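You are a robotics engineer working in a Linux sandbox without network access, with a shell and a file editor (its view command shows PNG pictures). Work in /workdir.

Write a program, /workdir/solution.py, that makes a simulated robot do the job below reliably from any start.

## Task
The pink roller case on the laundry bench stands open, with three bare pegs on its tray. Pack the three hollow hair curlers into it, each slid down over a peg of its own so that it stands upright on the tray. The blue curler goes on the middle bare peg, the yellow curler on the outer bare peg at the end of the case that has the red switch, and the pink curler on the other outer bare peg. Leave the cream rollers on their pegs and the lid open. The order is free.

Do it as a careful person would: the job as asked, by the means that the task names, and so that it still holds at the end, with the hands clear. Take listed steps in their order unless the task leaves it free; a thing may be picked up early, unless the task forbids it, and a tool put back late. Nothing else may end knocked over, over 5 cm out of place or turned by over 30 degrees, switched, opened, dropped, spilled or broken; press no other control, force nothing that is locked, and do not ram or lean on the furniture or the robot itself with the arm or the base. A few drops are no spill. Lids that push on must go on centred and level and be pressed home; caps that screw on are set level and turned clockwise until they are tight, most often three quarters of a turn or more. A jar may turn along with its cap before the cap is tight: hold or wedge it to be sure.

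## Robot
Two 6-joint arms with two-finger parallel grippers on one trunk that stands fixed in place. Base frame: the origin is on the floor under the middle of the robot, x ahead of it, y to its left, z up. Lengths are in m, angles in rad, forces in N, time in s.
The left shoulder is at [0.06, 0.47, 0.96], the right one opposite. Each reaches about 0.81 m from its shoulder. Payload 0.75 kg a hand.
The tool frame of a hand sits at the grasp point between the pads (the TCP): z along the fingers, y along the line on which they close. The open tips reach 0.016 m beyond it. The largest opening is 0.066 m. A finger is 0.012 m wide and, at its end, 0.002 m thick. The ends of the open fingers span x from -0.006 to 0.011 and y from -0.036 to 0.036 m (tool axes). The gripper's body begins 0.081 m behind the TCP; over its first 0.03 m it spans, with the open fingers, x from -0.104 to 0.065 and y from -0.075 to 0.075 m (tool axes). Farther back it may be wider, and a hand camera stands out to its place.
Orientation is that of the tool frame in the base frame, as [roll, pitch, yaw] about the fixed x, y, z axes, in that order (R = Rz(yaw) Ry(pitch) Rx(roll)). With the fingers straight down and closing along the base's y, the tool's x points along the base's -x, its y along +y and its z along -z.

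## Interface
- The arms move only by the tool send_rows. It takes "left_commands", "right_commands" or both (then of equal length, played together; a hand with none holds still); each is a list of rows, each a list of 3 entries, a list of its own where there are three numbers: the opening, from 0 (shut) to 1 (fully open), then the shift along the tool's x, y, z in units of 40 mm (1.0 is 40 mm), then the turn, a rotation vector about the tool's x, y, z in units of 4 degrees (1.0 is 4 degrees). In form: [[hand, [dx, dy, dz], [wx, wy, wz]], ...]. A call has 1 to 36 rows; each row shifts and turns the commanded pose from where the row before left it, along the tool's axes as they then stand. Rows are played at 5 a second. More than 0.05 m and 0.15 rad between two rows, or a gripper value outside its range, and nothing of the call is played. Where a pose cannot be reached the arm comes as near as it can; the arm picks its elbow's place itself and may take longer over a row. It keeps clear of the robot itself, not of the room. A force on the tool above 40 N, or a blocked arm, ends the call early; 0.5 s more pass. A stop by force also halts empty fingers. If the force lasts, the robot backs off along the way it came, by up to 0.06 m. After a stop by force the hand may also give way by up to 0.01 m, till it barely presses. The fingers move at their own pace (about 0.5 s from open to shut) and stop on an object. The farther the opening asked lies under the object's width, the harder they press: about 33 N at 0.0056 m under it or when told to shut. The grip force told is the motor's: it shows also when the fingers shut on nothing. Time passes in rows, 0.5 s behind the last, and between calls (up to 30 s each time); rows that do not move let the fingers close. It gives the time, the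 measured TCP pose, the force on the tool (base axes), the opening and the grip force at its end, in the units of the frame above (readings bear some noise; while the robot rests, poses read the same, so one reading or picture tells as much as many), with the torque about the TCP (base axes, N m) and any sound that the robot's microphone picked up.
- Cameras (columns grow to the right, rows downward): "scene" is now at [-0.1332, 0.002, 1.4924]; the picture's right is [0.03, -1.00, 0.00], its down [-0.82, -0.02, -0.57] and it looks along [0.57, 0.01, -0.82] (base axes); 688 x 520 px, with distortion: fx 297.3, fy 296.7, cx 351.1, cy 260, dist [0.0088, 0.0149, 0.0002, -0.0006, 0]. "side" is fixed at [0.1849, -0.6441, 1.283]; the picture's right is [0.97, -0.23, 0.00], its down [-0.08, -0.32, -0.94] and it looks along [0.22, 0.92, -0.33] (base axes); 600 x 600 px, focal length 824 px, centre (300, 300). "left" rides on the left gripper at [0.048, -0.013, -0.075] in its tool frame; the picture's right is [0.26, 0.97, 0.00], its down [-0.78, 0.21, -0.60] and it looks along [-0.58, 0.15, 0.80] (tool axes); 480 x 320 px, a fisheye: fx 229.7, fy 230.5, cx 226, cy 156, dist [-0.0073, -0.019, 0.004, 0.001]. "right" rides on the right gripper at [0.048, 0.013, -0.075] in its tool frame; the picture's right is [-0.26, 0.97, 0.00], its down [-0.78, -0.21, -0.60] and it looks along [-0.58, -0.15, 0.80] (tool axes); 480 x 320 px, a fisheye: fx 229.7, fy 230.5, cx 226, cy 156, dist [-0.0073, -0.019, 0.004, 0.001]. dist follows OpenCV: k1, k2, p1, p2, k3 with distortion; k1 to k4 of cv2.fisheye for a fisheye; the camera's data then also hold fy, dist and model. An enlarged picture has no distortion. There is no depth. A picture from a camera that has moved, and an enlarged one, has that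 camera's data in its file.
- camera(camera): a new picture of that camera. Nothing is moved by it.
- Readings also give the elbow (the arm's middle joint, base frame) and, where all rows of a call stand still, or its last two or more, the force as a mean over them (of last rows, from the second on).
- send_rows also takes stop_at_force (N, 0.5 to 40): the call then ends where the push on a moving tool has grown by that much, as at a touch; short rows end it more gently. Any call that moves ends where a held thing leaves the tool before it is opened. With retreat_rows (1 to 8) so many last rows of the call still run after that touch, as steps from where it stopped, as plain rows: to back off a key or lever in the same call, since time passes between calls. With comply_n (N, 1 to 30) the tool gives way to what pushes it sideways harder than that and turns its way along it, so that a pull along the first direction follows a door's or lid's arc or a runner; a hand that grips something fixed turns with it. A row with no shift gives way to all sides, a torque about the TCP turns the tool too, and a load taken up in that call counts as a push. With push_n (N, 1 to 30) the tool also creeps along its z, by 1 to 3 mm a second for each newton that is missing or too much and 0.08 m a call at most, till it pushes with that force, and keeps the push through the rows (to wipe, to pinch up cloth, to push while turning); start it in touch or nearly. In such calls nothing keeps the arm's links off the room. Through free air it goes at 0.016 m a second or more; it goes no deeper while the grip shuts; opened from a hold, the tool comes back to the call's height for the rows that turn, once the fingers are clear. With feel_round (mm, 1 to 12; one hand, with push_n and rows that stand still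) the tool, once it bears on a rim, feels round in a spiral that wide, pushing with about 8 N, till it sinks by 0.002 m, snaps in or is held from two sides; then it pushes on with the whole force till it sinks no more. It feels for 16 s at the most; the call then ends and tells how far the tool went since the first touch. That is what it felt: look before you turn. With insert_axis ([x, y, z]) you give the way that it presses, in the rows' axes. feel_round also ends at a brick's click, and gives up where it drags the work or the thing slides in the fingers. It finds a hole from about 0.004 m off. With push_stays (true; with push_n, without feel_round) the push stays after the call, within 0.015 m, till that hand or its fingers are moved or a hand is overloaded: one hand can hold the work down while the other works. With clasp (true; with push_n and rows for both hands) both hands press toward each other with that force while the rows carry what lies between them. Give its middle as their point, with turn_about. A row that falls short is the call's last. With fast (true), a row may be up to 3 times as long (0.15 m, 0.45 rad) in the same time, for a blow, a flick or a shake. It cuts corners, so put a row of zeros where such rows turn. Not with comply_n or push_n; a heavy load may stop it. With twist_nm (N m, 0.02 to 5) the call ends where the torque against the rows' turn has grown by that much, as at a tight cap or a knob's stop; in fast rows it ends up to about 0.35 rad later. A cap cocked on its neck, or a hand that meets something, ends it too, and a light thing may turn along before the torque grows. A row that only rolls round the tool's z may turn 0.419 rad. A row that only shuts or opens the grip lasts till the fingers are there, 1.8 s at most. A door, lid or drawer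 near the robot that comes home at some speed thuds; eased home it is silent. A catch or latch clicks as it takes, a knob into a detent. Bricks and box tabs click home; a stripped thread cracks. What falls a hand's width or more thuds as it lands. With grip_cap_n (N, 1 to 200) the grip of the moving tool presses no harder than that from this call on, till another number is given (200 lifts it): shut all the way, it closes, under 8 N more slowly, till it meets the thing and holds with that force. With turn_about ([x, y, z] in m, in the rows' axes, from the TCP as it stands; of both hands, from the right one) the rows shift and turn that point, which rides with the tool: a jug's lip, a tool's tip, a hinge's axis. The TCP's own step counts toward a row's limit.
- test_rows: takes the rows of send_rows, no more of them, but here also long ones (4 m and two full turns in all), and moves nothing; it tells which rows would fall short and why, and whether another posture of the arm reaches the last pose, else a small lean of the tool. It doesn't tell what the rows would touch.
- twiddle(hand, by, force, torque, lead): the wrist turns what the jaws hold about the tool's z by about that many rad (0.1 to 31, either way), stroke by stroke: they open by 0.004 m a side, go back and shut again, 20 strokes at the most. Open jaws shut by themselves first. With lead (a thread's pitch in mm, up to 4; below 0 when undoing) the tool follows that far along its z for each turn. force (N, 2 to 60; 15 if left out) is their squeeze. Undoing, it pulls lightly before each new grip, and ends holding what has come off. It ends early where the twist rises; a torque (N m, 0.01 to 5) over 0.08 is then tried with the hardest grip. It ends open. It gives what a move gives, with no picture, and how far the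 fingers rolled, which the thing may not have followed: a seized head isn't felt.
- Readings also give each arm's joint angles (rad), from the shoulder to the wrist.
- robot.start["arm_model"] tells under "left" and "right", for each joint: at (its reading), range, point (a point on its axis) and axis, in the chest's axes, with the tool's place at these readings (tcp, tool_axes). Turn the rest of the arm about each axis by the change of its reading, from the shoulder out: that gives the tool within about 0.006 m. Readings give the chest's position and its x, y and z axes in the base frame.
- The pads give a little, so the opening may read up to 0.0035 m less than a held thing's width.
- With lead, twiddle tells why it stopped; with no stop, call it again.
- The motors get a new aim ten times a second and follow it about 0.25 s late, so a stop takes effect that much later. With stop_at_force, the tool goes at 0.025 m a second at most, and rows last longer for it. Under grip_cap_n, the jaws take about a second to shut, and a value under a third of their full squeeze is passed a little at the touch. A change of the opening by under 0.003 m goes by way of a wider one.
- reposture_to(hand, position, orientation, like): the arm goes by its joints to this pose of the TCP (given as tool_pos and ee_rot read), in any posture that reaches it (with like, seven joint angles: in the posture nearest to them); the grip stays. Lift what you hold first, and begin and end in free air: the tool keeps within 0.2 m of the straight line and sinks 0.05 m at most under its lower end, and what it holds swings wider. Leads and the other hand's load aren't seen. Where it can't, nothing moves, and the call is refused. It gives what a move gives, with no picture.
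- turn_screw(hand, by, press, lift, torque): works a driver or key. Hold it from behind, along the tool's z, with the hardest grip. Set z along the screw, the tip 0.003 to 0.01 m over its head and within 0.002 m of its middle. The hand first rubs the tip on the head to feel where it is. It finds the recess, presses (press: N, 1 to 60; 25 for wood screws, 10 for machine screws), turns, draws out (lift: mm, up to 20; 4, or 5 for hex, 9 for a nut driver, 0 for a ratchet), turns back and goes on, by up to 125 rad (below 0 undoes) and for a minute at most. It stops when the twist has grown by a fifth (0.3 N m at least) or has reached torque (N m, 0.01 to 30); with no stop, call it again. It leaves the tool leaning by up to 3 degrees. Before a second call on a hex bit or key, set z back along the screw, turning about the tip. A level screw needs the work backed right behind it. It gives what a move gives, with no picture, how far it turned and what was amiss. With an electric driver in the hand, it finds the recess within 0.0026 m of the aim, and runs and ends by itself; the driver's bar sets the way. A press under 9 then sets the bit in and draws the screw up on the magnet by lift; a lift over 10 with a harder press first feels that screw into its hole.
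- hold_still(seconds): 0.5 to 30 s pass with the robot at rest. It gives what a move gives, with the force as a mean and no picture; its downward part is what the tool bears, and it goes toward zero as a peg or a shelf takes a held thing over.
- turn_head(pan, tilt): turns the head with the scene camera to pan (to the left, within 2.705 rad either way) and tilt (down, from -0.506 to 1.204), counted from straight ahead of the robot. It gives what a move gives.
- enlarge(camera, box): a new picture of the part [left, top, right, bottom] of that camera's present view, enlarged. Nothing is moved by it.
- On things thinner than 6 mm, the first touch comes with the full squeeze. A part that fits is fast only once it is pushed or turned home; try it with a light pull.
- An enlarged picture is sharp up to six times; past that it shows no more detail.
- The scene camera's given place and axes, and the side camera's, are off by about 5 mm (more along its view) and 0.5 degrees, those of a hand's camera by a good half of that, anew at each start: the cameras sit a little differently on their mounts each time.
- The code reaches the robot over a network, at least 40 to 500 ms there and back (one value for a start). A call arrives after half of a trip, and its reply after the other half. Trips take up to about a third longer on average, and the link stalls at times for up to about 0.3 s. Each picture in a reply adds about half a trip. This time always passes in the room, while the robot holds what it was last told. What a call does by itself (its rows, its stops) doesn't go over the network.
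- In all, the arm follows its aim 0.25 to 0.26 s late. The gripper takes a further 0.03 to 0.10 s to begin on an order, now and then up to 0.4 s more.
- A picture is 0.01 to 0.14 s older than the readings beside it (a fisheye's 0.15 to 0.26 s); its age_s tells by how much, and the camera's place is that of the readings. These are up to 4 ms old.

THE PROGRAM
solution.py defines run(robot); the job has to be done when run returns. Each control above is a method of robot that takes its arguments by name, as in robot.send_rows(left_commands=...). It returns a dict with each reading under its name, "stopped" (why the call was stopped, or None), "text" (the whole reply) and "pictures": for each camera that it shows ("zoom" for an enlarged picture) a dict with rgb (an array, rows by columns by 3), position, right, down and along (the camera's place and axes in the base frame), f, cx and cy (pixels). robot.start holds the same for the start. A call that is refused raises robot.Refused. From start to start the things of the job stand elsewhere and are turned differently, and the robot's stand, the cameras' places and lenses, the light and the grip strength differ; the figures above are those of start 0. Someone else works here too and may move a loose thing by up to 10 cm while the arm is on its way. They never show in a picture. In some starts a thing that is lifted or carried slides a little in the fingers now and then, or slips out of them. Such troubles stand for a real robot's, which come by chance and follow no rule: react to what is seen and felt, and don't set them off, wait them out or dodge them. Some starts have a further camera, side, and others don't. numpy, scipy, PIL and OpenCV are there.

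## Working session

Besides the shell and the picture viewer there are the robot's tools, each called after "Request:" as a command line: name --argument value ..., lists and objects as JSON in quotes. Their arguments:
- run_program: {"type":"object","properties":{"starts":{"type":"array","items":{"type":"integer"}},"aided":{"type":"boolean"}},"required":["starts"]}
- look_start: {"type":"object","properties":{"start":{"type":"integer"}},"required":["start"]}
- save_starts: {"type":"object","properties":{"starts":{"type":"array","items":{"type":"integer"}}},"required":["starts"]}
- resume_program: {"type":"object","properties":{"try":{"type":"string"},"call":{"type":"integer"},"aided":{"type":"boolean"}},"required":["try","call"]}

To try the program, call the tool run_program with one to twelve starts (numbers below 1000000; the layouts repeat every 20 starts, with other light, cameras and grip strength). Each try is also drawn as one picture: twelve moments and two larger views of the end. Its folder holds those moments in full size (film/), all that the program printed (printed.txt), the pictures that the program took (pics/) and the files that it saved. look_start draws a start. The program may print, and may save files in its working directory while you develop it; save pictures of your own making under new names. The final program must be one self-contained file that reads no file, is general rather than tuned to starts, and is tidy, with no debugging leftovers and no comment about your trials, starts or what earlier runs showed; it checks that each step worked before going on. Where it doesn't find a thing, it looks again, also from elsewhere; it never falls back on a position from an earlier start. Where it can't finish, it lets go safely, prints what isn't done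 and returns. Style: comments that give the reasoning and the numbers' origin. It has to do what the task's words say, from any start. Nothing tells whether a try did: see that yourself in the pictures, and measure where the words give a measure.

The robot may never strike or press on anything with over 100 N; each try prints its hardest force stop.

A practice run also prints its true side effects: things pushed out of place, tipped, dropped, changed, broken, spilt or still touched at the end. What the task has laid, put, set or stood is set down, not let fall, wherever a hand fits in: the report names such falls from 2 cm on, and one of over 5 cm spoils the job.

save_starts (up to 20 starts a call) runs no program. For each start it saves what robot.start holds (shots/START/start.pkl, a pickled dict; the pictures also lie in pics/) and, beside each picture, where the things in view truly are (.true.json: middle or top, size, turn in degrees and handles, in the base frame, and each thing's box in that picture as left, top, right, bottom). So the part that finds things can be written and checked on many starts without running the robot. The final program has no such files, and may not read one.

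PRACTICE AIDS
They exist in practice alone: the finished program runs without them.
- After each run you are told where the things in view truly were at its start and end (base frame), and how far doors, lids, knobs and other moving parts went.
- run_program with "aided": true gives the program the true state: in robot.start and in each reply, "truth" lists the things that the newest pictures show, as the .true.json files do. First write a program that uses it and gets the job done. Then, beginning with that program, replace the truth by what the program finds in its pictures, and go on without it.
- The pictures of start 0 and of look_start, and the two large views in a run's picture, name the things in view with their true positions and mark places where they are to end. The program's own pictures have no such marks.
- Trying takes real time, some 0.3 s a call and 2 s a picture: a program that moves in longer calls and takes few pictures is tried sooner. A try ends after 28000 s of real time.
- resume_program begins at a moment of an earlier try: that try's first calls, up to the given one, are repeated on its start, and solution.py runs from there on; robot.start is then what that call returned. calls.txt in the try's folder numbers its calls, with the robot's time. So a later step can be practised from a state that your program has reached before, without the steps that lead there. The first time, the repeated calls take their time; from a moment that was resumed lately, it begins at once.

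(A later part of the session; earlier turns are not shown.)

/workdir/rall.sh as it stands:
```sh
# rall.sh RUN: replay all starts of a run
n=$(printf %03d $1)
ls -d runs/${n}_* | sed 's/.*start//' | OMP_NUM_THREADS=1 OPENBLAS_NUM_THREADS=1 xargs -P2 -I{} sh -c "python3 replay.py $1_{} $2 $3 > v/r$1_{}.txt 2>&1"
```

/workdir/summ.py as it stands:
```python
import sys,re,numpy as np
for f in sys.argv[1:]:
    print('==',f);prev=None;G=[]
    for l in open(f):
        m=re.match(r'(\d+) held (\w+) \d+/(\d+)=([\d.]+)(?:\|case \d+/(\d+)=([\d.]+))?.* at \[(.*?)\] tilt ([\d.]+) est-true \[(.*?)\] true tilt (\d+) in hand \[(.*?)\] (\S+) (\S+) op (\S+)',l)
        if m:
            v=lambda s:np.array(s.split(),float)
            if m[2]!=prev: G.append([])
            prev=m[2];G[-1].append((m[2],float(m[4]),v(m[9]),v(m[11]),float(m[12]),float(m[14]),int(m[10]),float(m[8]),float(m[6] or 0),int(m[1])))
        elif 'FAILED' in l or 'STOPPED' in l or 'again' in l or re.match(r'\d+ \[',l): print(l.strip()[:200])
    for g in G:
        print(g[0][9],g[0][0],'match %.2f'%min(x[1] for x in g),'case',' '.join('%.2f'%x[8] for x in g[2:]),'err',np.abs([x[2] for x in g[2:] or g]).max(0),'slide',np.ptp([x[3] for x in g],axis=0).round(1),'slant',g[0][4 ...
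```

Request:
run_program --starts '[101,102,103,104,105,106,107,108,109,110,111,112]' --aided true

```text
start 101: the program ran to its end; ended at 163 s after 80 calls; force stops 0; side effects: none; picture: runs/008_start101/film.png
truly, at the start (base frame, m): hair curler middle [0.356, -0.015, 0.891], turned -173.0 degrees; front left roller peg top [0.474, 0.16, 0.9], turned -90.0 degrees; hair curler middle [0.429, -0.059, 0.891], turned -8.0 degrees; front middle roller peg top [0.474, 0.09, 0.9], turned -90.0 degrees; hair curler middle [0.35, -0.06, 0.891], turned -180.0 degrees; front right roller peg top [0.474, 0.02, 0.9], turned -90.0 degrees; ultrasonic cleaning tablet middle [0.332, 0.185, 0.864], turned -180.0 degrees; ultrasonic cleaning tablet middle [0.34, 0.225, 0.864], turned -180.0 degrees; ultrasonic cleaning tablet middle [0.328, 0.27, 0.864], turned -180.0 degrees; roller set switch middle [0.414, 0.045, 0.894], turned to -0.0 degrees (shut 0.0, open 20.0); heated roller middle [0.546, 0.16, 0.929], turned -90.0 degrees; heated roller set middle [0.494, 0.09, 0.917], turned -90.0 degrees; heated roller middle [0.546, 0.09, 0.929], turned -90.0 degrees; ultrasonic cleaner start button middle [0.51, 0.344, 0.923], slid to -0.0 (shut 0.0, open 0.003); ultrasonic cleaner lid middle [0.45, 0.428, 0.97], turned to -0.0 degrees (shut 0.0, open 105.0); heated roller middle [0.546, 0.02, 0.929], turned -90.0 degrees
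truly, at the end (base frame, m): hair curler middle [0.474, 0.159, 0.931], turned -112.0 degrees; front left roller peg top [0.474, 0.16, 0.9], turned -90.0 degrees; hair curler middle [0.472, 0.086, 0.931], turned -3.0 degrees; front middle roller peg top [0.474, 0.09, 0.9], turned -90.0 degrees; hair curler middle [0.475, 0.021, 0.931], turned 169.0 degrees; front right roller peg top [0.474, 0.02, 0.9], turned -90.0 degrees; ultrasonic cleaner lid middle [0.45, 0.428, 0.97], turned to -0.0 degrees (shut 0.0, open 105.0); ultrasonic cleaner middle [0.45, 0.415, 0.912], turned 0.0 degrees; ultrasonic cleaner start button middle [0.51, 0.344, 0.923], slid to -0.0 (shut 0.0, open 0.003); ultrasonic cleaning tablet middle [0.328, 0.27, 0.864], turned -180.0 degrees; ultrasonic cleaning tablet middle [0.34, 0.225, 0.864], turned -180.0 degrees; ultrasonic cleaning tablet middle [0.332, 0.185, 0.864], turned -180.0 degrees; ultrasonic cleaner plug middle [0.41, 0.687, 1.0], turned 0.0 degrees; heated roller middle [0.546, 0.16, 0.929], turned -90.0 degrees; ultrasonic cleaner cord middle [0.418, 0.615, 0.885]; heated roller middle [0.546, 0.09, 0.929], turned -90.0 degrees
truly, parts that move: roller set switch turns from 0 (shut) to 20 (open) degrees: -0 at the start, -0 to -0 on the way, -0 at the end; ultrasonic cleaner start button slides from 0 (shut) to 3 (open) mm: -0 at the start, -0 to -0 on the way, -0 at the end; ultrasonic cleaner lid turns from 0 (shut) to 105 (open) degrees: -0 at the start, -0 to -0 on the way, -0 at the end; roller set lid turns from 0 (shut) to 115 (open) degrees: 115 at the start, 115 to 115 on the way, 115 at the end; peg drawer slides from 0 (shut) to 320 (open) mm: 0 at the start, 0 to 0 on the way, 0 at the end
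The blue curler stands on its peg.
The yellow curler stands on its peg.
The pink curler stands on its peg.

start 102: the program ran to its end; ended at 158 s after 79 calls; force stops 0; side effects: none; picture: runs/008_start102/film.png
truly, at the start (base frame, m): hair curler middle [0.365, 0.041, 0.891], turned -73.0 degrees; front left roller peg top [0.474, 0.16, 0.9], turned -90.0 degrees; hair curler middle [0.44, -0.07, 0.891], turned -180.0 degrees; front middle roller peg top [0.474, 0.09, 0.9], turned -90.0 degrees; hair curler middle [0.349, -0.047, 0.891], turned -134.0 degrees; front right roller peg top [0.474, 0.02, 0.9], turned -90.0 degrees; ultrasonic cleaning tablet middle [0.332, 0.185, 0.864], turned -180.0 degrees; ultrasonic cleaning tablet middle [0.34, 0.225, 0.864], turned -180.0 degrees; ultrasonic cleaning tablet middle [0.328, 0.27, 0.864], turned -180.0 degrees; roller set switch middle [0.414, 0.045, 0.894], turned to -0.0 degrees (shut 0.0, open 20.0); heated roller middle [0.546, 0.16, 0.929], turned -90.0 degrees; heated roller middle [0.546, 0.09, 0.929], turned -90.0 degrees; heated roller set middle [0.494, 0.09, 0.917], turned -90.0 degrees; ultrasonic cleaner lid middle [0.45, 0.428, 0.97], turned to -0.0 degrees (shut 0.0, open 105.0); roller set lid middle [0.618, 0.09, 1.077], turned to 115.0 degrees (shut 0.0, open 115.0); ultrasonic cleaner start button middle [0.51, 0.344, 0.923], slid to -0.0 (shut 0.0, open 0.003)
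truly, at the end (base frame, m): hair curler middle [0.475, 0.159, 0.931], turned -102.0 degrees; front left roller peg top [0.474, 0.16, 0.9], turned -90.0 degrees; hair curler middle [0.473, 0.088, 0.931], turned -152.0 degrees; front middle roller peg top [0.474, 0.09, 0.9], turned -90.0 degrees; hair curler middle [0.474, 0.021, 0.931], turned -129.0 degrees; front right roller peg top [0.474, 0.02, 0.9], turned -90.0 degrees; ultrasonic cleaner lid middle [0.45, 0.428, 0.97], turned to -0.0 degrees (shut 0.0, open 105.0); ultrasonic cleaner middle [0.45, 0.415, 0.912], turned 0.0 degrees; ultrasonic cleaner start button middle [0.51, 0.344, 0.923], slid to -0.0 (shut 0.0, open 0.003); ultrasonic cleaning tablet middle [0.328, 0.27, 0.864], turned -180.0 degrees; ultrasonic cleaning tablet middle [0.34, 0.225, 0.864], turned -180.0 degrees; ultrasonic cleaning tablet middle [0.332, 0.185, 0.864], turned -180.0 degrees; ultrasonic cleaner plug middle [0.41, 0.687, 1.0], turned 0.0 degrees; heated roller middle [0.546, 0.16, 0.929], turned -90.0 degrees; ultrasonic cleaner cord middle [0.418, 0.615, 0.885]; heated roller middle [0.546, 0.09, 0.929], turned -90.0 degrees
truly, parts that move: roller set switch turns from 0 (shut) to 20 (open) degrees: -0 at the start, -0 to -0 on the way, -0 at the end; ultrasonic cleaner lid turns from 0 (shut) to 105 (open) degrees: -0 at the start, -0 to -0 on the way, -0 at the end; roller set lid turns from 0 (shut) to 115 (open) degrees: 115 at the start, 115 to 115 on the way, 115 at the end; ultrasonic cleaner start button slides from 0 (shut) to 3 (open) mm: -0 at the start, -0 to -0 on the way, -0 at the end; peg drawer slides from 0 (shut) to 320 (open) mm: 0 at the start, 0 to 0 on the way, 0 at the end
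The blue curler stands on its peg.
The yellow curler stands on its peg.
The pink curler stands on its peg.

start 103: the program ran to its end; ended at 178 s after 88 calls; force stops 0; side effects: none; picture: runs/008_start103/film.png
truly, at the start (base frame, m): hair curler middle [0.355, 0.059, 0.891], turned -154.0 degrees; front left roller peg top [0.474, 0.16, 0.9], turned -90.0 degrees; hair curler middle [0.45, -0.062, 0.891], turned 19.0 degrees; front middle roller peg top [0.474, 0.09, 0.9], turned -90.0 degrees; hair curler middle [0.391, -0.078, 0.891], turned -169.0 degrees; front right roller peg top [0.474, 0.02, 0.9], turned -90.0 degrees; ultrasonic cleaning tablet middle [0.332, 0.185, 0.864], turned 180.0 degrees; ultrasonic cleaning tablet middle [0.34, 0.225, 0.864], turned 180.0 degrees; ultrasonic cleaning tablet middle [0.328, 0.27, 0.864], turned 180.0 degrees; roller set switch middle [0.414, 0.045, 0.894], turned to -0.0 degrees (shut 0.0, open 20.0); heated roller middle [0.546, 0.16, 0.929], turned -90.0 degrees; heated roller set middle [0.494, 0.09, 0.917], turned -90.0 degrees; heated roller middle [0.546, 0.09, 0.929], turned -90.0 degrees; ultrasonic cleaner start button middle [0.51, 0.344, 0.923], slid to -0.0 (shut 0.0, open 0.003); ultrasonic cleaner lid middle [0.45, 0.428, 0.97], turned to -0.0 degrees (shut 0.0, open 105.0); heated roller middle [0.546, 0.02, 0.929], turned -90.0 degrees
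truly, at the end (base frame, m): hair curler middle [0.476, 0.157, 0.931], turned -172.0 degrees; front left roller peg top [0.474, 0.16, 0.9], turned -90.0 degrees; hair curler middle [0.476, 0.09, 0.931], turned -31.0 degrees; front middle roller peg top [0.474, 0.09, 0.9], turned -90.0 degrees; hair curler middle [0.476, 0.02, 0.931], turned 169.0 degrees; front right roller peg top [0.474, 0.02, 0.9], turned -90.0 degrees; ultrasonic cleaner lid middle [0.45, 0.428, 0.97], turned to -0.0 degrees (shut 0.0, open 105.0); ultrasonic cleaner middle [0.45, 0.415, 0.912], turned 0.0 degrees; ultrasonic cleaner start button middle [0.51, 0.344, 0.923], slid to -0.0 (shut 0.0, open 0.003); ultrasonic cleaning tablet middle [0.328, 0.27, 0.864], turned 180.0 degrees; ultrasonic cleaning tablet middle [0.34, 0.225, 0.864], turned 180.0 degrees; ultrasonic cleaning tablet middle [0.332, 0.185, 0.864], turned 180.0 degrees; ultrasonic cleaner plug middle [0.41, 0.687, 1.0], turned 0.0 degrees; heated roller middle [0.546, 0.16, 0.929], turned -90.0 degrees; ultrasonic cleaner cord middle [0.418, 0.615, 0.885]; heated roller middle [0.546, 0.09, 0.929], turned -90.0 degrees
truly, parts that move: roller set switch turns from 0 (shut) to 20 (open) degrees: -0 at the start, -0 to -0 on the way, -0 at the end; ultrasonic cleaner start button slides from 0 (shut) to 3 (open) mm: -0 at the start, -0 to -0 on the way, -0 at the end; ultrasonic cleaner lid turns from 0 (shut) to 105 (open) degrees: -0 at the start, -0 to -0 on the way, -0 at the end; roller set lid turns from 0 (shut) to 115 (open) degrees: 115 at the start, 115 to 115 on the way, 115 at the end; peg drawer slides from 0 (shut) to 320 (open) mm: 0 at the start, 0 to 0 on the way, 0 at the end
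The blue curler stands on its peg.
The yellow curler stands on its peg.
The pink curler stands on its peg.

start 104: the program ran to its end; ended at 159 s after 82 calls; force stops 0; side effects: none; picture: runs/008_start104/film.png
truly, at the start (base frame, m): hair curler middle [0.35, 0.047, 0.891], turned -126.0 degrees; front left roller peg top [0.474, 0.16, 0.9], turned -90.0 degrees; hair curler middle [0.417, -0.066, 0.891], turned -144.0 degrees; front middle roller peg top [0.474, 0.09, 0.9], turned -90.0 degrees; hair curler middle [0.34, -0.059, 0.891], turned -77.0 degrees; front right roller peg top [0.474, 0.02, 0.9], turned -90.0 degrees; ultrasonic cleaning tablet middle [0.332, 0.185, 0.864], turned 180.0 degrees; ultrasonic cleaning tablet middle [0.34, 0.225, 0.864], turned 180.0 degrees; roller set switch middle [0.414, 0.045, 0.894], turned to -0.0 degrees (shut 0.0, open 20.0); ultrasonic cleaning tablet middle [0.328, 0.27, 0.864], turned 180.0 degrees; heated roller middle [0.546, 0.16, 0.929], turned -90.0 degrees; heated roller set middle [0.494, 0.09, 0.917], turned -90.0 degrees; heated roller middle [0.546, 0.09, 0.929], turned -90.0 degrees; heated roller middle [0.546, 0.02, 0.929], turned -90.0 degrees; ultrasonic cleaner start button middle [0.51, 0.344, 0.923], slid to -0.0 (shut 0.0, open 0.003); roller set lid middle [0.618, 0.09, 1.077], turned to 115.0 degrees (shut 0.0, open 115.0)
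truly, at the end (base frame, m): hair curler middle [0.474, 0.158, 0.931], turned -136.0 degrees; front left roller peg top [0.474, 0.16, 0.9], turned -90.0 degrees; hair curler middle [0.474, 0.089, 0.931], turned -104.0 degrees; front middle roller peg top [0.474, 0.09, 0.9], turned -90.0 degrees; hair curler middle [0.475, 0.021, 0.931], turned -66.0 degrees; front right roller peg top [0.474, 0.02, 0.9], turned -90.0 degrees; ultrasonic cleaner lid middle [0.45, 0.428, 0.97], turned to -0.0 degrees (shut 0.0, open 105.0); ultrasonic cleaner middle [0.45, 0.415, 0.912], turned 0.0 degrees; ultrasonic cleaner start button middle [0.51, 0.344, 0.923], slid to -0.0 (shut 0.0, open 0.003); ultrasonic cleaning tablet middle [0.328, 0.27, 0.864], turned 180.0 degrees; ultrasonic cleaning tablet middle [0.34, 0.225, 0.864], turned 180.0 degrees; ultrasonic cleaning tablet middle [0.332, 0.185, 0.864], turned 180.0 degrees; heated roller middle [0.546, 0.16, 0.929], turned -90.0 degrees; ultrasonic cleaner plug middle [0.41, 0.687, 1.0], turned 0.0 degrees; ultrasonic cleaner cord middle [0.418, 0.615, 0.885]; heated roller middle [0.546, 0.09, 0.929], turned -90.0 degrees
truly, parts that move: roller set switch turns from 0 (shut) to 20 (open) degrees: -0 at the start, -0 to -0 on the way, -0 at the end; ultrasonic cleaner start button slides from 0 (shut) to 3 (open) mm: -0 at the start, -0 to -0 on the way, -0 at the end; roller set lid turns from 0 (shut) to 115 (open) degrees: 115 at the start, 115 to 115 on the way, 115 at the end; ultrasonic cleaner lid turns from 0 (shut) to 105 (open) degrees: -0 at the start, -0 to -0 on the way, -0 at the end; peg drawer slides from 0 (shut) to 320 (open) mm: 0 at the start, 0 to 0 on the way, 0 at the end
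The blue curler stands on its peg.
The yellow curler stands on its peg.
The pink curler stands on its peg.

start 105: the program ran to its end; ended at 181 s after 78 calls; force stops 0; side effects: none; picture: runs/008_start105/film.png
truly, at the start (base frame, m): hair curler middle [0.352, 0.099, 0.891], turned -107.0 degrees; front left roller peg top [0.474, 0.21, 0.9], turned -90.0 degrees; hair curler middle [0.457, -0.015, 0.891], turned -163.0 degrees; front middle roller peg top [0.474, 0.14, 0.9], turned -90.0 degrees; hair curler middle [0.372, -0.02, 0.891], turned 174.0 degrees; front right roller peg top [0.474, 0.07, 0.9], turned -90.0 degrees; ultrasonic cleaning tablet middle [0.332, 0.235, 0.864], turned 180.0 degrees; roller set switch middle [0.414, 0.095, 0.894], turned to -0.0 degrees (shut 0.0, open 20.0); ultrasonic cleaning tablet middle [0.34, 0.275, 0.864], turned 180.0 degrees; ultrasonic cleaning tablet middle [0.328, 0.32, 0.864], turned 180.0 degrees; heated roller middle [0.546, 0.21, 0.929], turned -90.0 degrees; heated roller middle [0.546, 0.07, 0.929], turned -90.0 degrees; heated roller middle [0.546, 0.14, 0.929], turned -90.0 degrees; heated roller set middle [0.494, 0.14, 0.917], turned -90.0 degrees; roller set lid middle [0.618, 0.14, 1.077], turned to 115.0 degrees (shut 0.0, open 115.0); ultrasonic cleaner lid middle [0.45, 0.478, 0.97], turned to -0.0 degrees (shut 0.0, open 105.0)
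truly, at the end (base frame, m): hair curler middle [0.473, 0.21, 0.931], turned -106.0 degrees; front left roller peg top [0.474, 0.21, 0.9], turned -90.0 degrees; hair curler middle [0.474, 0.139, 0.931], turned -133.0 degrees; front middle roller peg top [0.474, 0.14, 0.9], turned -90.0 degrees; hair curler middle [0.475, 0.07, 0.931], turned -124.0 degrees; front right roller peg top [0.474, 0.07, 0.9], turned -90.0 degrees; ultrasonic cleaner lid middle [0.45, 0.478, 0.97], turned to -0.0 degrees (shut 0.0, open 105.0); ultrasonic cleaning tablet middle [0.328, 0.32, 0.864], turned 180.0 degrees; ultrasonic cleaner start button middle [0.51, 0.394, 0.923], slid to -0.0 (shut 0.0, open 0.003); ultrasonic cleaning tablet middle [0.34, 0.275, 0.864], turned 180.0 degrees; ultrasonic cleaner middle [0.45, 0.465, 0.912], turned 0.0 degrees; ultrasonic cleaning tablet middle [0.332, 0.235, 0.864], turned 180.0 degrees; heated roller middle [0.546, 0.21, 0.929], turned -90.0 degrees; roller set switch middle [0.414, 0.095, 0.894], turned to -0.0 degrees (shut 0.0, open 20.0); heated roller middle [0.546, 0.14, 0.929], turned -90.0 degrees; roller set lid middle [0.618, 0.14, 1.077], turned to 115.0 degrees (shut 0.0, open 115.0)
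truly, parts that move: roller set switch turns from 0 (shut) to 20 (open) degrees: -0 at the start, -0 to -0 on the way, -0 at the end; roller set lid turns from 0 (shut) to 115 (open) degrees: 115 at the start, 115 to 115 on the way, 115 at the end; ultrasonic cleaner lid turns from 0 (shut) to 105 (open) degrees: -0 at the start, -0 to -0 on the way, -0 at the end; ultrasonic cleaner start button slides from 0 (shut) to 3 (open) mm: -0 at the start, -0 to -0 on the way, -0 at the end; peg drawer slides from 0 (shut) to 320 (open) mm: 0 at the start, 0 to 0 on the way, 0 at the end
The blue curler stands on its peg.
The yellow curler stands on its peg.
The pink curler stands on its peg.

start 106: the program ran to its end; ended at 176 s after 77 calls; force stops 0; side effects: none; picture: runs/008_start106/film.png
truly, at the start (base frame, m): hair curler middle [0.352, 0.057, 0.891], turned 87.0 degrees; front left roller peg top [0.474, 0.16, 0.9], turned -90.0 degrees; hair curler middle [0.409, -0.067, 0.891], turned 9.0 degrees; front middle roller peg top [0.474, 0.09, 0.9], turned -90.0 degrees; hair curler middle [0.358, -0.055, 0.891], turned 171.0 degrees; front right roller peg top [0.474, 0.02, 0.9], turned -90.0 degrees; ultrasonic cleaning tablet middle [0.332, 0.185, 0.864], turned -180.0 degrees; ultrasonic cleaning tablet middle [0.34, 0.225, 0.864], turned -180.0 degrees; roller set switch middle [0.414, 0.045, 0.894], turned to -0.0 degrees (shut 0.0, open 20.0); ultrasonic cleaning tablet middle [0.328, 0.27, 0.864], turned -180.0 degrees; heated roller set middle [0.494, 0.09, 0.917], turned -90.0 degrees; heated roller middle [0.546, 0.02, 0.929], turned -90.0 degrees; heated roller middle [0.546, 0.16, 0.929], turned -90.0 degrees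; heated roller middle [0.546, 0.09, 0.929], turned -90.0 degrees; roller set lid middle [0.618, 0.09, 1.077], turned to 115.0 degrees (shut 0.0, open 115.0); ultrasonic cleaner start button middle [0.51, 0.344, 0.923], slid to -0.0 (shut 0.0, open 0.003)
truly, at the end (base frame, m): hair curler middle [0.476, 0.158, 0.931], turned 78.0 degrees; front left roller peg top [0.474, 0.16, 0.9], turned -90.0 degrees; hair curler middle [0.475, 0.092, 0.931], turned 16.0 degrees; front middle roller peg top [0.474, 0.09, 0.9], turned -90.0 degrees; hair curler middle [0.473, 0.02, 0.931], turned 140.0 degrees; front right roller peg top [0.474, 0.02, 0.9], turned -90.0 degrees; ultrasonic cleaner lid middle [0.45, 0.428, 0.97], turned to -0.0 degrees (shut 0.0, open 105.0); ultrasonic cleaner middle [0.45, 0.415, 0.912], turned 0.0 degrees; ultrasonic cleaner start button middle [0.51, 0.344, 0.923], slid to -0.0 (shut 0.0, open 0.003); ultrasonic cleaning tablet middle [0.328, 0.27, 0.864], turned -180.0 degrees; ultrasonic cleaning tablet middle [0.34, 0.225, 0.864], turned -180.0 degrees; ultrasonic cleaning tablet middle [0.332, 0.185, 0.864], turned -180.0 degrees; ultrasonic cleaner plug middle [0.41, 0.687, 1.0], turned 0.0 degrees; heated roller middle [0.546, 0.16, 0.929], turned -90.0 degrees; ultrasonic cleaner cord middle [0.418, 0.615, 0.885]; heated roller middle [0.546, 0.09, 0.929], turned -90.0 degrees
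truly, parts that move: roller set switch turns from 0 (shut) to 20 (open) degrees: -0 at the start, -0 to -0 on the way, -0 at the end; roller set lid turns from 0 (shut) to 115 (open) degrees: 115 at the start, 115 to 115 on the way, 115 at the end; ultrasonic cleaner start button slides from 0 (shut) to 3 (open) mm: -0 at the start, -0 to -0 on the way, -0 at the end; ultrasonic cleaner lid turns from 0 (shut) to 105 (open) degrees: -0 at the start, -0 to -0 on the way, -0 at the end; peg drawer slides from 0 (shut) to 320 (open) mm: 0 at the start, 0 to 0 on the way, 0 at the end
The blue curler stands on its peg.
The yellow curler stands on its peg.
The pink curler stands on its peg.

start 107: the program ran to its end; ended at 168 s after 75 calls; force stops 0; side effects: none; picture: runs/008_start107/film.png
truly, at the start (base frame, m): hair curler middle [0.346, -0.001, 0.891], turned 29.0 degrees; front left roller peg top [0.474, 0.11, 0.9], turned -90.0 degrees; hair curler middle [0.451, -0.114, 0.891], turned -25.0 degrees; front middle roller peg top [0.474, 0.04, 0.9], turned -90.0 degrees; hair curler middle [0.365, -0.084, 0.891], turned 161.0 degrees; front right roller peg top [0.474, -0.03, 0.9], turned -90.0 degrees; ultrasonic cleaning tablet middle [0.34, 0.175, 0.864], turned 180.0 degrees; ultrasonic cleaning tablet middle [0.332, 0.135, 0.864], turned 180.0 degrees; ultrasonic cleaning tablet middle [0.328, 0.22, 0.864], turned 180.0 degrees; roller set switch middle [0.414, -0.005, 0.894], turned to -0.0 degrees (shut 0.0, open 20.0); heated roller middle [0.546, 0.11, 0.929], turned -90.0 degrees; ultrasonic cleaner lid middle [0.45, 0.378, 0.97], turned to -0.0 degrees (shut 0.0, open 105.0); ultrasonic cleaner start button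 middle [0.51, 0.294, 0.923], slid to -0.0 (shut 0.0, open 0.003); heated roller middle [0.546, 0.04, 0.929], turned -90.0 degrees; heated roller set middle [0.494, 0.04, 0.917], turned -90.0 degrees; ultrasonic cleaner middle [0.45, 0.365, 0.912], turned 0.0 degrees
truly, at the end (base frame, m): hair curler middle [0.474, 0.108, 0.931], turned 17.0 degrees; front left roller peg top [0.474, 0.11, 0.9], turned -90.0 degrees; hair curler middle [0.476, 0.04, 0.931], turned -68.0 degrees; front middle roller peg top [0.474, 0.04, 0.9], turned -90.0 degrees; hair curler middle [0.475, -0.029, 0.931], turned 159.0 degrees; front right roller peg top [0.474, -0.03, 0.9], turned -90.0 degrees; ultrasonic cleaner lid middle [0.45, 0.378, 0.97], turned to -0.0 degrees (shut 0.0, open 105.0); ultrasonic cleaner middle [0.45, 0.365, 0.912], turned 0.0 degrees; ultrasonic cleaner start button middle [0.51, 0.294, 0.923], slid to -0.0 (shut 0.0, open 0.003); ultrasonic cleaning tablet middle [0.328, 0.22, 0.864], turned 180.0 degrees; ultrasonic cleaner plug middle [0.41, 0.637, 1.0], turned 0.0 degrees; ultrasonic cleaning tablet middle [0.34, 0.175, 0.864], turned 180.0 degrees; ultrasonic cleaner cord middle [0.418, 0.565, 0.885]; ultrasonic cleaning tablet middle [0.332, 0.135, 0.864], turned 180.0 degrees; heated roller middle [0.546, 0.11, 0.929], turned -90.0 degrees; lens cloth middle [0.587, 0.581, 0.863], its own corners [[0.647, 0.624, 0.864], [0.548, 0.637, 0.864], [0.528, 0.54, 0.864], [0.627, 0.527, 0.863]], 100% lying open
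truly, parts that move: roller set switch turns from 0 (shut) to 20 (open) degrees: -0 at the start, -0 to -0 on the way, -0 at the end; ultrasonic cleaner lid turns from 0 (shut) to 105 (open) degrees: -0 at the start, -0 to -0 on the way, -0 at the end; ultrasonic cleaner start button slides from 0 (shut) to 3 (open) mm: -0 at the start, -0 to -0 on the way, -0 at the end; roller set lid turns from 0 (shut) to 115 (open) degrees: 115 at the start, 115 to 115 on the way, 115 at the end; peg drawer slides from 0 (shut) to 320 (open) mm: 0 at the start, 0 to 0 on the way, 0 at the end
The blue curler stands on its peg.
The yellow curler stands on its peg.
The pink curler stands on its peg.

start 108: the program ran to its end; ended at 175 s after 80 calls; force stops 0; side effects: none; picture: runs/008_start108/film.png
truly, at the start (base frame, m): hair curler middle [0.345, 0.115, 0.891], turned 172.0 degrees; front left roller peg top [0.474, 0.21, 0.9], turned -90.0 degrees; hair curler middle [0.458, -0.029, 0.891], turned 166.0 degrees; front middle roller peg top [0.474, 0.14, 0.9], turned -90.0 degrees; hair curler middle [0.346, 0.031, 0.891], turned 70.0 degrees; front right roller peg top [0.474, 0.07, 0.9], turned -90.0 degrees; ultrasonic cleaning tablet middle [0.34, 0.275, 0.864], turned 180.0 degrees; ultrasonic cleaning tablet middle [0.332, 0.235, 0.864], turned 180.0 degrees; ultrasonic cleaning tablet middle [0.328, 0.32, 0.864], turned 180.0 degrees; roller set switch middle [0.414, 0.095, 0.894], turned to -0.0 degrees (shut 0.0, open 20.0); heated roller middle [0.546, 0.21, 0.929], turned -90.0 degrees; ultrasonic cleaner lid middle [0.45, 0.478, 0.97], turned to -0.0 degrees (shut 0.0, open 105.0); ultrasonic cleaner start button middle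 [0.51, 0.394, 0.923], slid to -0.0 (shut 0.0, open 0.003); heated roller middle [0.546, 0.14, 0.929], turned -90.0 degrees; heated roller set middle [0.494, 0.14, 0.917], turned -90.0 degrees; ultrasonic cleaner middle [0.45, 0.465, 0.912], turned 0.0 degrees
truly, at the end (base frame, m): hair curler middle [0.475, 0.21, 0.931], turned -178.0 degrees; front left roller peg top [0.474, 0.21, 0.9], turned -90.0 degrees; hair curler middle [0.473, 0.14, 0.931], turned 176.0 degrees; front middle roller peg top [0.474, 0.14, 0.9], turned -90.0 degrees; hair curler middle [0.475, 0.069, 0.931], turned 117.0 degrees; front right roller peg top [0.474, 0.07, 0.9], turned -90.0 degrees; ultrasonic cleaner lid middle [0.45, 0.478, 0.97], turned to -0.0 degrees (shut 0.0, open 105.0); ultrasonic cleaning tablet middle [0.328, 0.32, 0.864], turned 180.0 degrees; ultrasonic cleaner start button middle [0.51, 0.394, 0.923], slid to -0.0 (shut 0.0, open 0.003); ultrasonic cleaning tablet middle [0.34, 0.275, 0.864], turned 180.0 degrees; ultrasonic cleaner middle [0.45, 0.465, 0.912], turned 0.0 degrees; ultrasonic cleaning tablet middle [0.332, 0.235, 0.864], turned 180.0 degrees; heated roller middle [0.546, 0.21, 0.929], turned -90.0 degrees; roller set switch middle [0.414, 0.095, 0.894], turned to -0.0 degrees (shut 0.0, open 20.0); heated roller middle [0.546, 0.14, 0.929], turned -90.0 degrees; roller set lid middle [0.618, 0.14, 1.077], turned to 115.0 degrees (shut 0.0, open 115.0)
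truly, parts that move: roller set switch turns from 0 (shut) to 20 (open) degrees: -0 at the start, -0 to -0 on the way, -0 at the end; ultrasonic cleaner lid turns from 0 (shut) to 105 (open) degrees: -0 at the start, -0 to -0 on the way, -0 at the end; ultrasonic cleaner start button slides from 0 (shut) to 3 (open) mm: -0 at the start, -0 to -0 on the way, -0 at the end; roller set lid turns from 0 (shut) to 115 (open) degrees: 115 at the start, 115 to 115 on the way, 115 at the end; peg drawer slides from 0 (shut) to 320 (open) mm: 0 at the start, 0 to 0 on the way, 0 at the end
The blue curler stands on its peg.
The yellow curler stands on its peg.
The pink curler stands on its peg.

start 109: the program ran to its end; ended at 163 s after 80 calls; force stops 0; side effects: none; picture: runs/008_start109/film.png
truly, at the start (base frame, m): hair curler middle [0.414, 0.017, 0.891], turned 84.0 degrees; front left roller peg top [0.524, 0.16, 0.9], turned -90.0 degrees; hair curler middle [0.478, -0.076, 0.891], turned -102.0 degrees; front middle roller peg top [0.524, 0.09, 0.9], turned -90.0 degrees; hair curler middle [0.411, -0.049, 0.891], turned -115.0 degrees; front right roller peg top [0.524, 0.02, 0.9], turned -90.0 degrees; ultrasonic cleaning tablet middle [0.382, 0.185, 0.864], turned 180.0 degrees; roller set switch middle [0.464, 0.045, 0.894], turned to -0.0 degrees (shut 0.0, open 20.0); ultrasonic cleaning tablet middle [0.39, 0.225, 0.864], turned 180.0 degrees; ultrasonic cleaning tablet middle [0.378, 0.27, 0.864], turned 180.0 degrees; heated roller set middle [0.544, 0.09, 0.917], turned -90.0 degrees; heated roller middle [0.596, 0.02, 0.929], turned -90.0 degrees; heated roller middle [0.596, 0.09, 0.929], turned -90.0 degrees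; heated roller middle [0.596, 0.16, 0.929], turned -90.0 degrees; roller set lid middle [0.668, 0.09, 1.077], turned to 115.0 degrees (shut 0.0, open 115.0); ultrasonic cleaner lid middle [0.5, 0.428, 0.97], turned to -0.0 degrees (shut 0.0, open 105.0)
truly, at the end (base frame, m): hair curler middle [0.524, 0.16, 0.931], turned 76.0 degrees; front left roller peg top [0.524, 0.16, 0.9], turned -90.0 degrees; hair curler middle [0.525, 0.088, 0.931], turned -63.0 degrees; front middle roller peg top [0.524, 0.09, 0.9], turned -90.0 degrees; hair curler middle [0.524, 0.02, 0.931], turned -114.0 degrees; front right roller peg top [0.524, 0.02, 0.9], turned -90.0 degrees; ultrasonic cleaner lid middle [0.5, 0.428, 0.97], turned to -0.0 degrees (shut 0.0, open 105.0); ultrasonic cleaning tablet middle [0.378, 0.27, 0.864], turned 180.0 degrees; ultrasonic cleaner middle [0.5, 0.415, 0.912], turned 0.0 degrees; ultrasonic cleaning tablet middle [0.39, 0.225, 0.864], turned 180.0 degrees; ultrasonic cleaner start button middle [0.56, 0.344, 0.923], slid to -0.0 (shut 0.0, open 0.003); ultrasonic cleaning tablet middle [0.382, 0.185, 0.864], turned 180.0 degrees; ultrasonic cleaner plug middle [0.46, 0.687, 1.0], turned 0.0 degrees; ultrasonic cleaner cord middle [0.468, 0.615, 0.885]; heated roller middle [0.596, 0.16, 0.929], turned -90.0 degrees; roller set switch middle [0.464, 0.045, 0.894], turned to -0.0 degrees (shut 0.0, open 20.0)
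truly, parts that move: roller set switch turns from 0 (shut) to 20 (open) degrees: -0 at the start, -0 to -0 on the way, -0 at the end; roller set lid turns from 0 (shut) to 115 (open) degrees: 115 at the start, 115 to 115 on the way, 115 at the end; ultrasonic cleaner lid turns from 0 (shut) to 105 (open) degrees: -0 at the start, -0 to -0 on the way, -0 at the end; ultrasonic cleaner start button slides from 0 (shut) to 3 (open) mm: -0 at the start, -0 to -0 on the way, -0 at the end; peg drawer slides from 0 (shut) to 320 (open) mm: 0 at the start, 0 to 0 on the way, 0 at the end
The blue curler stands on its peg.
The yellow curler stands on its peg.
The pink curler stands on its peg.

start 110: the program ran to its end; ended at 165 s after 80 calls; force stops 0; side effects: none; picture: runs/008_start110/film.png
truly, at the start (base frame, m): hair curler middle [0.345, 0.0, 0.891], turned 67.0 degrees; front left roller peg top [0.474, 0.16, 0.9], turned -90.0 degrees; hair curler middle [0.41, -0.069, 0.891], turned -58.0 degrees; front middle roller peg top [0.474, 0.09, 0.9], turned -90.0 degrees; hair curler middle [0.35, -0.06, 0.891], turned 180.0 degrees; front right roller peg top [0.474, 0.02, 0.9], turned -90.0 degrees; ultrasonic cleaning tablet middle [0.332, 0.185, 0.864], turned 180.0 degrees; ultrasonic cleaning tablet middle [0.34, 0.225, 0.864], turned 180.0 degrees; ultrasonic cleaning tablet middle [0.328, 0.27, 0.864], turned 180.0 degrees; roller set switch middle [0.414, 0.045, 0.894], turned to -0.0 degrees (shut 0.0, open 20.0); heated roller middle [0.546, 0.16, 0.929], turned -90.0 degrees; heated roller set middle [0.494, 0.09, 0.917], turned -90.0 degrees; heated roller middle [0.546, 0.09, 0.929], turned -90.0 degrees; ultrasonic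 cleaner start button middle [0.51, 0.344, 0.923], slid to -0.0 (shut 0.0, open 0.003); heated roller middle [0.546, 0.02, 0.929], turned -90.0 degrees; ultrasonic cleaner lid middle [0.45, 0.428, 0.97], turned to -0.0 degrees (shut 0.0, open 105.0)
truly, at the end (base frame, m): hair curler middle [0.475, 0.159, 0.931], turned 81.0 degrees; front left roller peg top [0.474, 0.16, 0.9], turned -90.0 degrees; hair curler middle [0.475, 0.09, 0.931], turned 2.0 degrees; front middle roller peg top [0.474, 0.09, 0.9], turned -90.0 degrees; hair curler middle [0.475, 0.02, 0.931], turned -159.0 degrees; front right roller peg top [0.474, 0.02, 0.9], turned -90.0 degrees; ultrasonic cleaner lid middle [0.45, 0.428, 0.97], turned to -0.0 degrees (shut 0.0, open 105.0); ultrasonic cleaner middle [0.45, 0.415, 0.912], turned 0.0 degrees; ultrasonic cleaner start button middle [0.51, 0.344, 0.923], slid to -0.0 (shut 0.0, open 0.003); ultrasonic cleaning tablet middle [0.328, 0.27, 0.864], turned 180.0 degrees; ultrasonic cleaning tablet middle [0.34, 0.225, 0.864], turned 180.0 degrees; ultrasonic cleaning tablet middle [0.332, 0.185, 0.864], turned 180.0 degrees; ultrasonic cleaner plug middle [0.41, 0.687, 1.0], turned 0.0 degrees; heated roller middle [0.546, 0.16, 0.929], turned -90.0 degrees; ultrasonic cleaner cord middle [0.418, 0.615, 0.885]; heated roller middle [0.546, 0.09, 0.929], turned -90.0 degrees
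truly, parts that move: roller set switch turns from 0 (shut) to 20 (open) degrees: -0 at the start, -0 to -0 on the way, -0 at the end; ultrasonic cleaner start button slides from 0 (shut) to 3 (open) mm: -0 at the start, -0 to -0 on the way, -0 at the end; ultrasonic cleaner lid turns from 0 (shut) to 105 (open) degrees: -0 at the start, -0 to -0 on the way, -0 at the end; roller set lid turns from 0 (shut) to 115 (open) degrees: 115 at the start, 115 to 115 on the way, 115 at the end; peg drawer slides from 0 (shut) to 320 (open) mm: 0 at the start, 0 to 0 on the way, 0 at the end
The blue curler stands on its peg.
The yellow curler stands on its peg.
The pink curler stands on its peg.

start 111: the program ran to its end; ended at 162 s after 82 calls; force stops 0; side effects: none; picture: runs/008_start111/film.png
truly, at the start (base frame, m): hair curler middle [0.351, 0.065, 0.891], turned 153.0 degrees; front left roller peg top [0.474, 0.21, 0.9], turned -90.0 degrees; hair curler middle [0.412, -0.024, 0.891], turned -12.0 degrees; front middle roller peg top [0.474, 0.14, 0.9], turned -90.0 degrees; hair curler middle [0.344, -0.015, 0.891], turned -133.0 degrees; front right roller peg top [0.474, 0.07, 0.9], turned -90.0 degrees; ultrasonic cleaning tablet middle [0.34, 0.275, 0.864], turned 180.0 degrees; ultrasonic cleaning tablet middle [0.332, 0.235, 0.864], turned 180.0 degrees; ultrasonic cleaning tablet middle [0.328, 0.32, 0.864], turned 180.0 degrees; heated roller middle [0.546, 0.21, 0.929], turned -90.0 degrees; roller set switch middle [0.414, 0.095, 0.894], turned to -0.0 degrees (shut 0.0, open 20.0); ultrasonic cleaner start button middle [0.51, 0.394, 0.923], slid to -0.0 (shut 0.0, open 0.003); heated roller middle [0.546, 0.14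, 0.929], turned -90.0 degrees; ultrasonic cleaner lid middle [0.45, 0.478, 0.97], turned to -0.0 degrees (shut 0.0, open 105.0); heated roller set middle [0.494, 0.14, 0.917], turned -90.0 degrees; roller set lid middle [0.618, 0.14, 1.077], turned to 115.0 degrees (shut 0.0, open 115.0)
truly, at the end (base frame, m): hair curler middle [0.475, 0.211, 0.931], turned 143.0 degrees; front left roller peg top [0.474, 0.21, 0.9], turned -90.0 degrees; hair curler middle [0.476, 0.141, 0.931], turned -34.0 degrees; front middle roller peg top [0.474, 0.14, 0.9], turned -90.0 degrees; hair curler middle [0.475, 0.071, 0.931], turned -102.0 degrees; front right roller peg top [0.474, 0.07, 0.9], turned -90.0 degrees; ultrasonic cleaner lid middle [0.45, 0.478, 0.97], turned to -0.0 degrees (shut 0.0, open 105.0); ultrasonic cleaning tablet middle [0.328, 0.32, 0.864], turned 180.0 degrees; ultrasonic cleaning tablet middle [0.34, 0.275, 0.864], turned 180.0 degrees; ultrasonic cleaner start button middle [0.51, 0.394, 0.923], slid to -0.0 (shut 0.0, open 0.003); ultrasonic cleaner middle [0.45, 0.465, 0.912], turned 0.0 degrees; ultrasonic cleaning tablet middle [0.332, 0.235, 0.864], turned 180.0 degrees; heated roller middle [0.546, 0.21, 0.929], turned -90.0 degrees; roller set switch middle [0.414, 0.095, 0.894], turned to -0.0 degrees (shut 0.0, open 20.0); heated roller middle [0.546, 0.14, 0.929], turned -90.0 degrees; roller set lid middle [0.618, 0.14, 1.077], turned to 115.0 degrees (shut 0.0, open 115.0)
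truly, parts that move: roller set switch turns from 0 (shut) to 20 (open) degrees: -0 at the start, -0 to -0 on the way, -0 at the end; ultrasonic cleaner start button slides from 0 (shut) to 3 (open) mm: -0 at the start, -0 to -0 on the way, -0 at the end; ultrasonic cleaner lid turns from 0 (shut) to 105 (open) degrees: -0 at the start, -0 to -0 on the way, -0 at the end; roller set lid turns from 0 (shut) to 115 (open) degrees: 115 at the start, 115 to 115 on the way, 115 at the end; peg drawer slides from 0 (shut) to 320 (open) mm: 0 at the start, 0 to 0 on the way, 0 at the end
The blue curler stands on its peg.
The yellow curler stands on its peg.
The pink curler stands on its peg.

start 112: the program ran to its end; ended at 169 s after 86 calls; force stops 0; side effects: none; picture: runs/008_start112/film.png
truly, at the start (base frame, m): hair curler middle [0.411, 0.053, 0.891], turned 85.0 degrees; front left roller peg top [0.524, 0.21, 0.9], turned -90.0 degrees; hair curler middle [0.481, -0.027, 0.891], turned -150.0 degrees; front middle roller peg top [0.524, 0.14, 0.9], turned -90.0 degrees; hair curler middle [0.414, 0.001, 0.891], turned -170.0 degrees; front right roller peg top [0.524, 0.07, 0.9], turned -90.0 degrees; ultrasonic cleaning tablet middle [0.382, 0.235, 0.864], turned 180.0 degrees; roller set switch middle [0.464, 0.095, 0.894], turned to -0.0 degrees (shut 0.0, open 20.0); ultrasonic cleaning tablet middle [0.39, 0.275, 0.864], turned 180.0 degrees; ultrasonic cleaning tablet middle [0.378, 0.32, 0.864], turned 180.0 degrees; heated roller middle [0.596, 0.07, 0.929], turned -90.0 degrees; heated roller set middle [0.544, 0.14, 0.917], turned -90.0 degrees; heated roller middle [0.596, 0.14, 0.929], turned -90.0 degrees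; heated roller middle [0.596, 0.21, 0.929], turned -90.0 degrees; roller set lid middle [0.668, 0.14, 1.077], turned to 115.0 degrees (shut 0.0, open 115.0); ultrasonic cleaner start button middle [0.56, 0.394, 0.923], slid to -0.0 (shut 0.0, open 0.003)
truly, at the end (base frame, m): hair curler middle [0.524, 0.21, 0.931], turned 88.0 degrees; front left roller peg top [0.524, 0.21, 0.9], turned -90.0 degrees; hair curler middle [0.525, 0.14, 0.931], turned -125.0 degrees; front middle roller peg top [0.524, 0.14, 0.9], turned -90.0 degrees; hair curler middle [0.524, 0.072, 0.931], turned -160.0 degrees; front right roller peg top [0.524, 0.07, 0.9], turned -90.0 degrees; ultrasonic cleaner lid middle [0.5, 0.478, 0.97], turned to -0.0 degrees (shut 0.0, open 105.0); ultrasonic cleaning tablet middle [0.378, 0.32, 0.864], turned 180.0 degrees; ultrasonic cleaning tablet middle [0.39, 0.275, 0.864], turned 180.0 degrees; ultrasonic cleaning tablet middle [0.382, 0.235, 0.864], turned 180.0 degrees; ultrasonic cleaner middle [0.5, 0.465, 0.912], turned 0.0 degrees; ultrasonic cleaner start button middle [0.56, 0.394, 0.923], slid to -0.0 (shut 0.0, open 0.003); heated roller middle [0.596, 0.21, 0.929], turned -90.0 degrees; roller set switch middle [0.464, 0.095, 0.894], turned to -0.0 degrees (shut 0.0, open 20.0); heated roller middle [0.596, 0.14, 0.929], turned -90.0 degrees; heated roller set middle [0.544, 0.14, 0.917], turned -90.0 degrees
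truly, parts that move: roller set switch turns from 0 (shut) to 20 (open) degrees: -0 at the start, -0 to -0 on the way, -0 at the end; roller set lid turns from 0 (shut) to 115 (open) degrees: 115 at the start, 115 to 115 on the way, 115 at the end; ultrasonic cleaner start button slides from 0 (shut) to 3 (open) mm: -0 at the start, -0 to -0 on the way, -0 at the end; ultrasonic cleaner lid turns from 0 (shut) to 105 (open) degrees: -0 at the start, -0 to -0 on the way, -0 at the end; peg drawer slides from 0 (shut) to 320 (open) mm: 0 at the start, 0 to 0 on the way, 0 at the end
The blue curler stands on its peg.
The yellow curler stands on its peg.
The pink curler stands on its peg.
```

```bash
cd /workdir; sh rall.sh 8 -d; python3 summ.py v/r8_*.txt | cut -c1-170
```

```text
== v/r8_101.txt
== v/r8_102.txt
== v/r8_103.txt
== v/r8_104.txt
== v/r8_105.txt
== v/r8_106.txt
== v/r8_107.txt
== v/r8_108.txt
== v/r8_109.txt
== v/r8_110.txt
== v/r8_111.txt
== v/r8_112.txt
```

```bash
cd /workdir; cat v/r8_101.txt | tail; ls runs/008_start101; du -sh runs; df -h . | tail -1
```

```text
         ~~~~~^^^^^
  File "S", line 1319, in run
  File "S", line 1305, in pack
  File "S", line 1101, in survey
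  File "S", line 1049, in _find_case
  File "S", line 1028, in _fit_case
  File "/workdir/replay.py", line 36, in fit
    notes.append('%s %d/%d=%.2f'%(n,f.matched,f.shown,f.matched/max(f.shown,1)));draw(v,f.pose,of,(0,255,0) if S.is_good(f) else (0,0,255));return f
                                                                                                               ~~~~~~~~~^^^
TypeError: is_good() missing 1 required positional argument: 'least'
calls.txt
film
film.png
log.pkl
pics
printed.txt
solution.py
1.2G	runs
/dev/vda        252G  2.9G   79G   4% /
```

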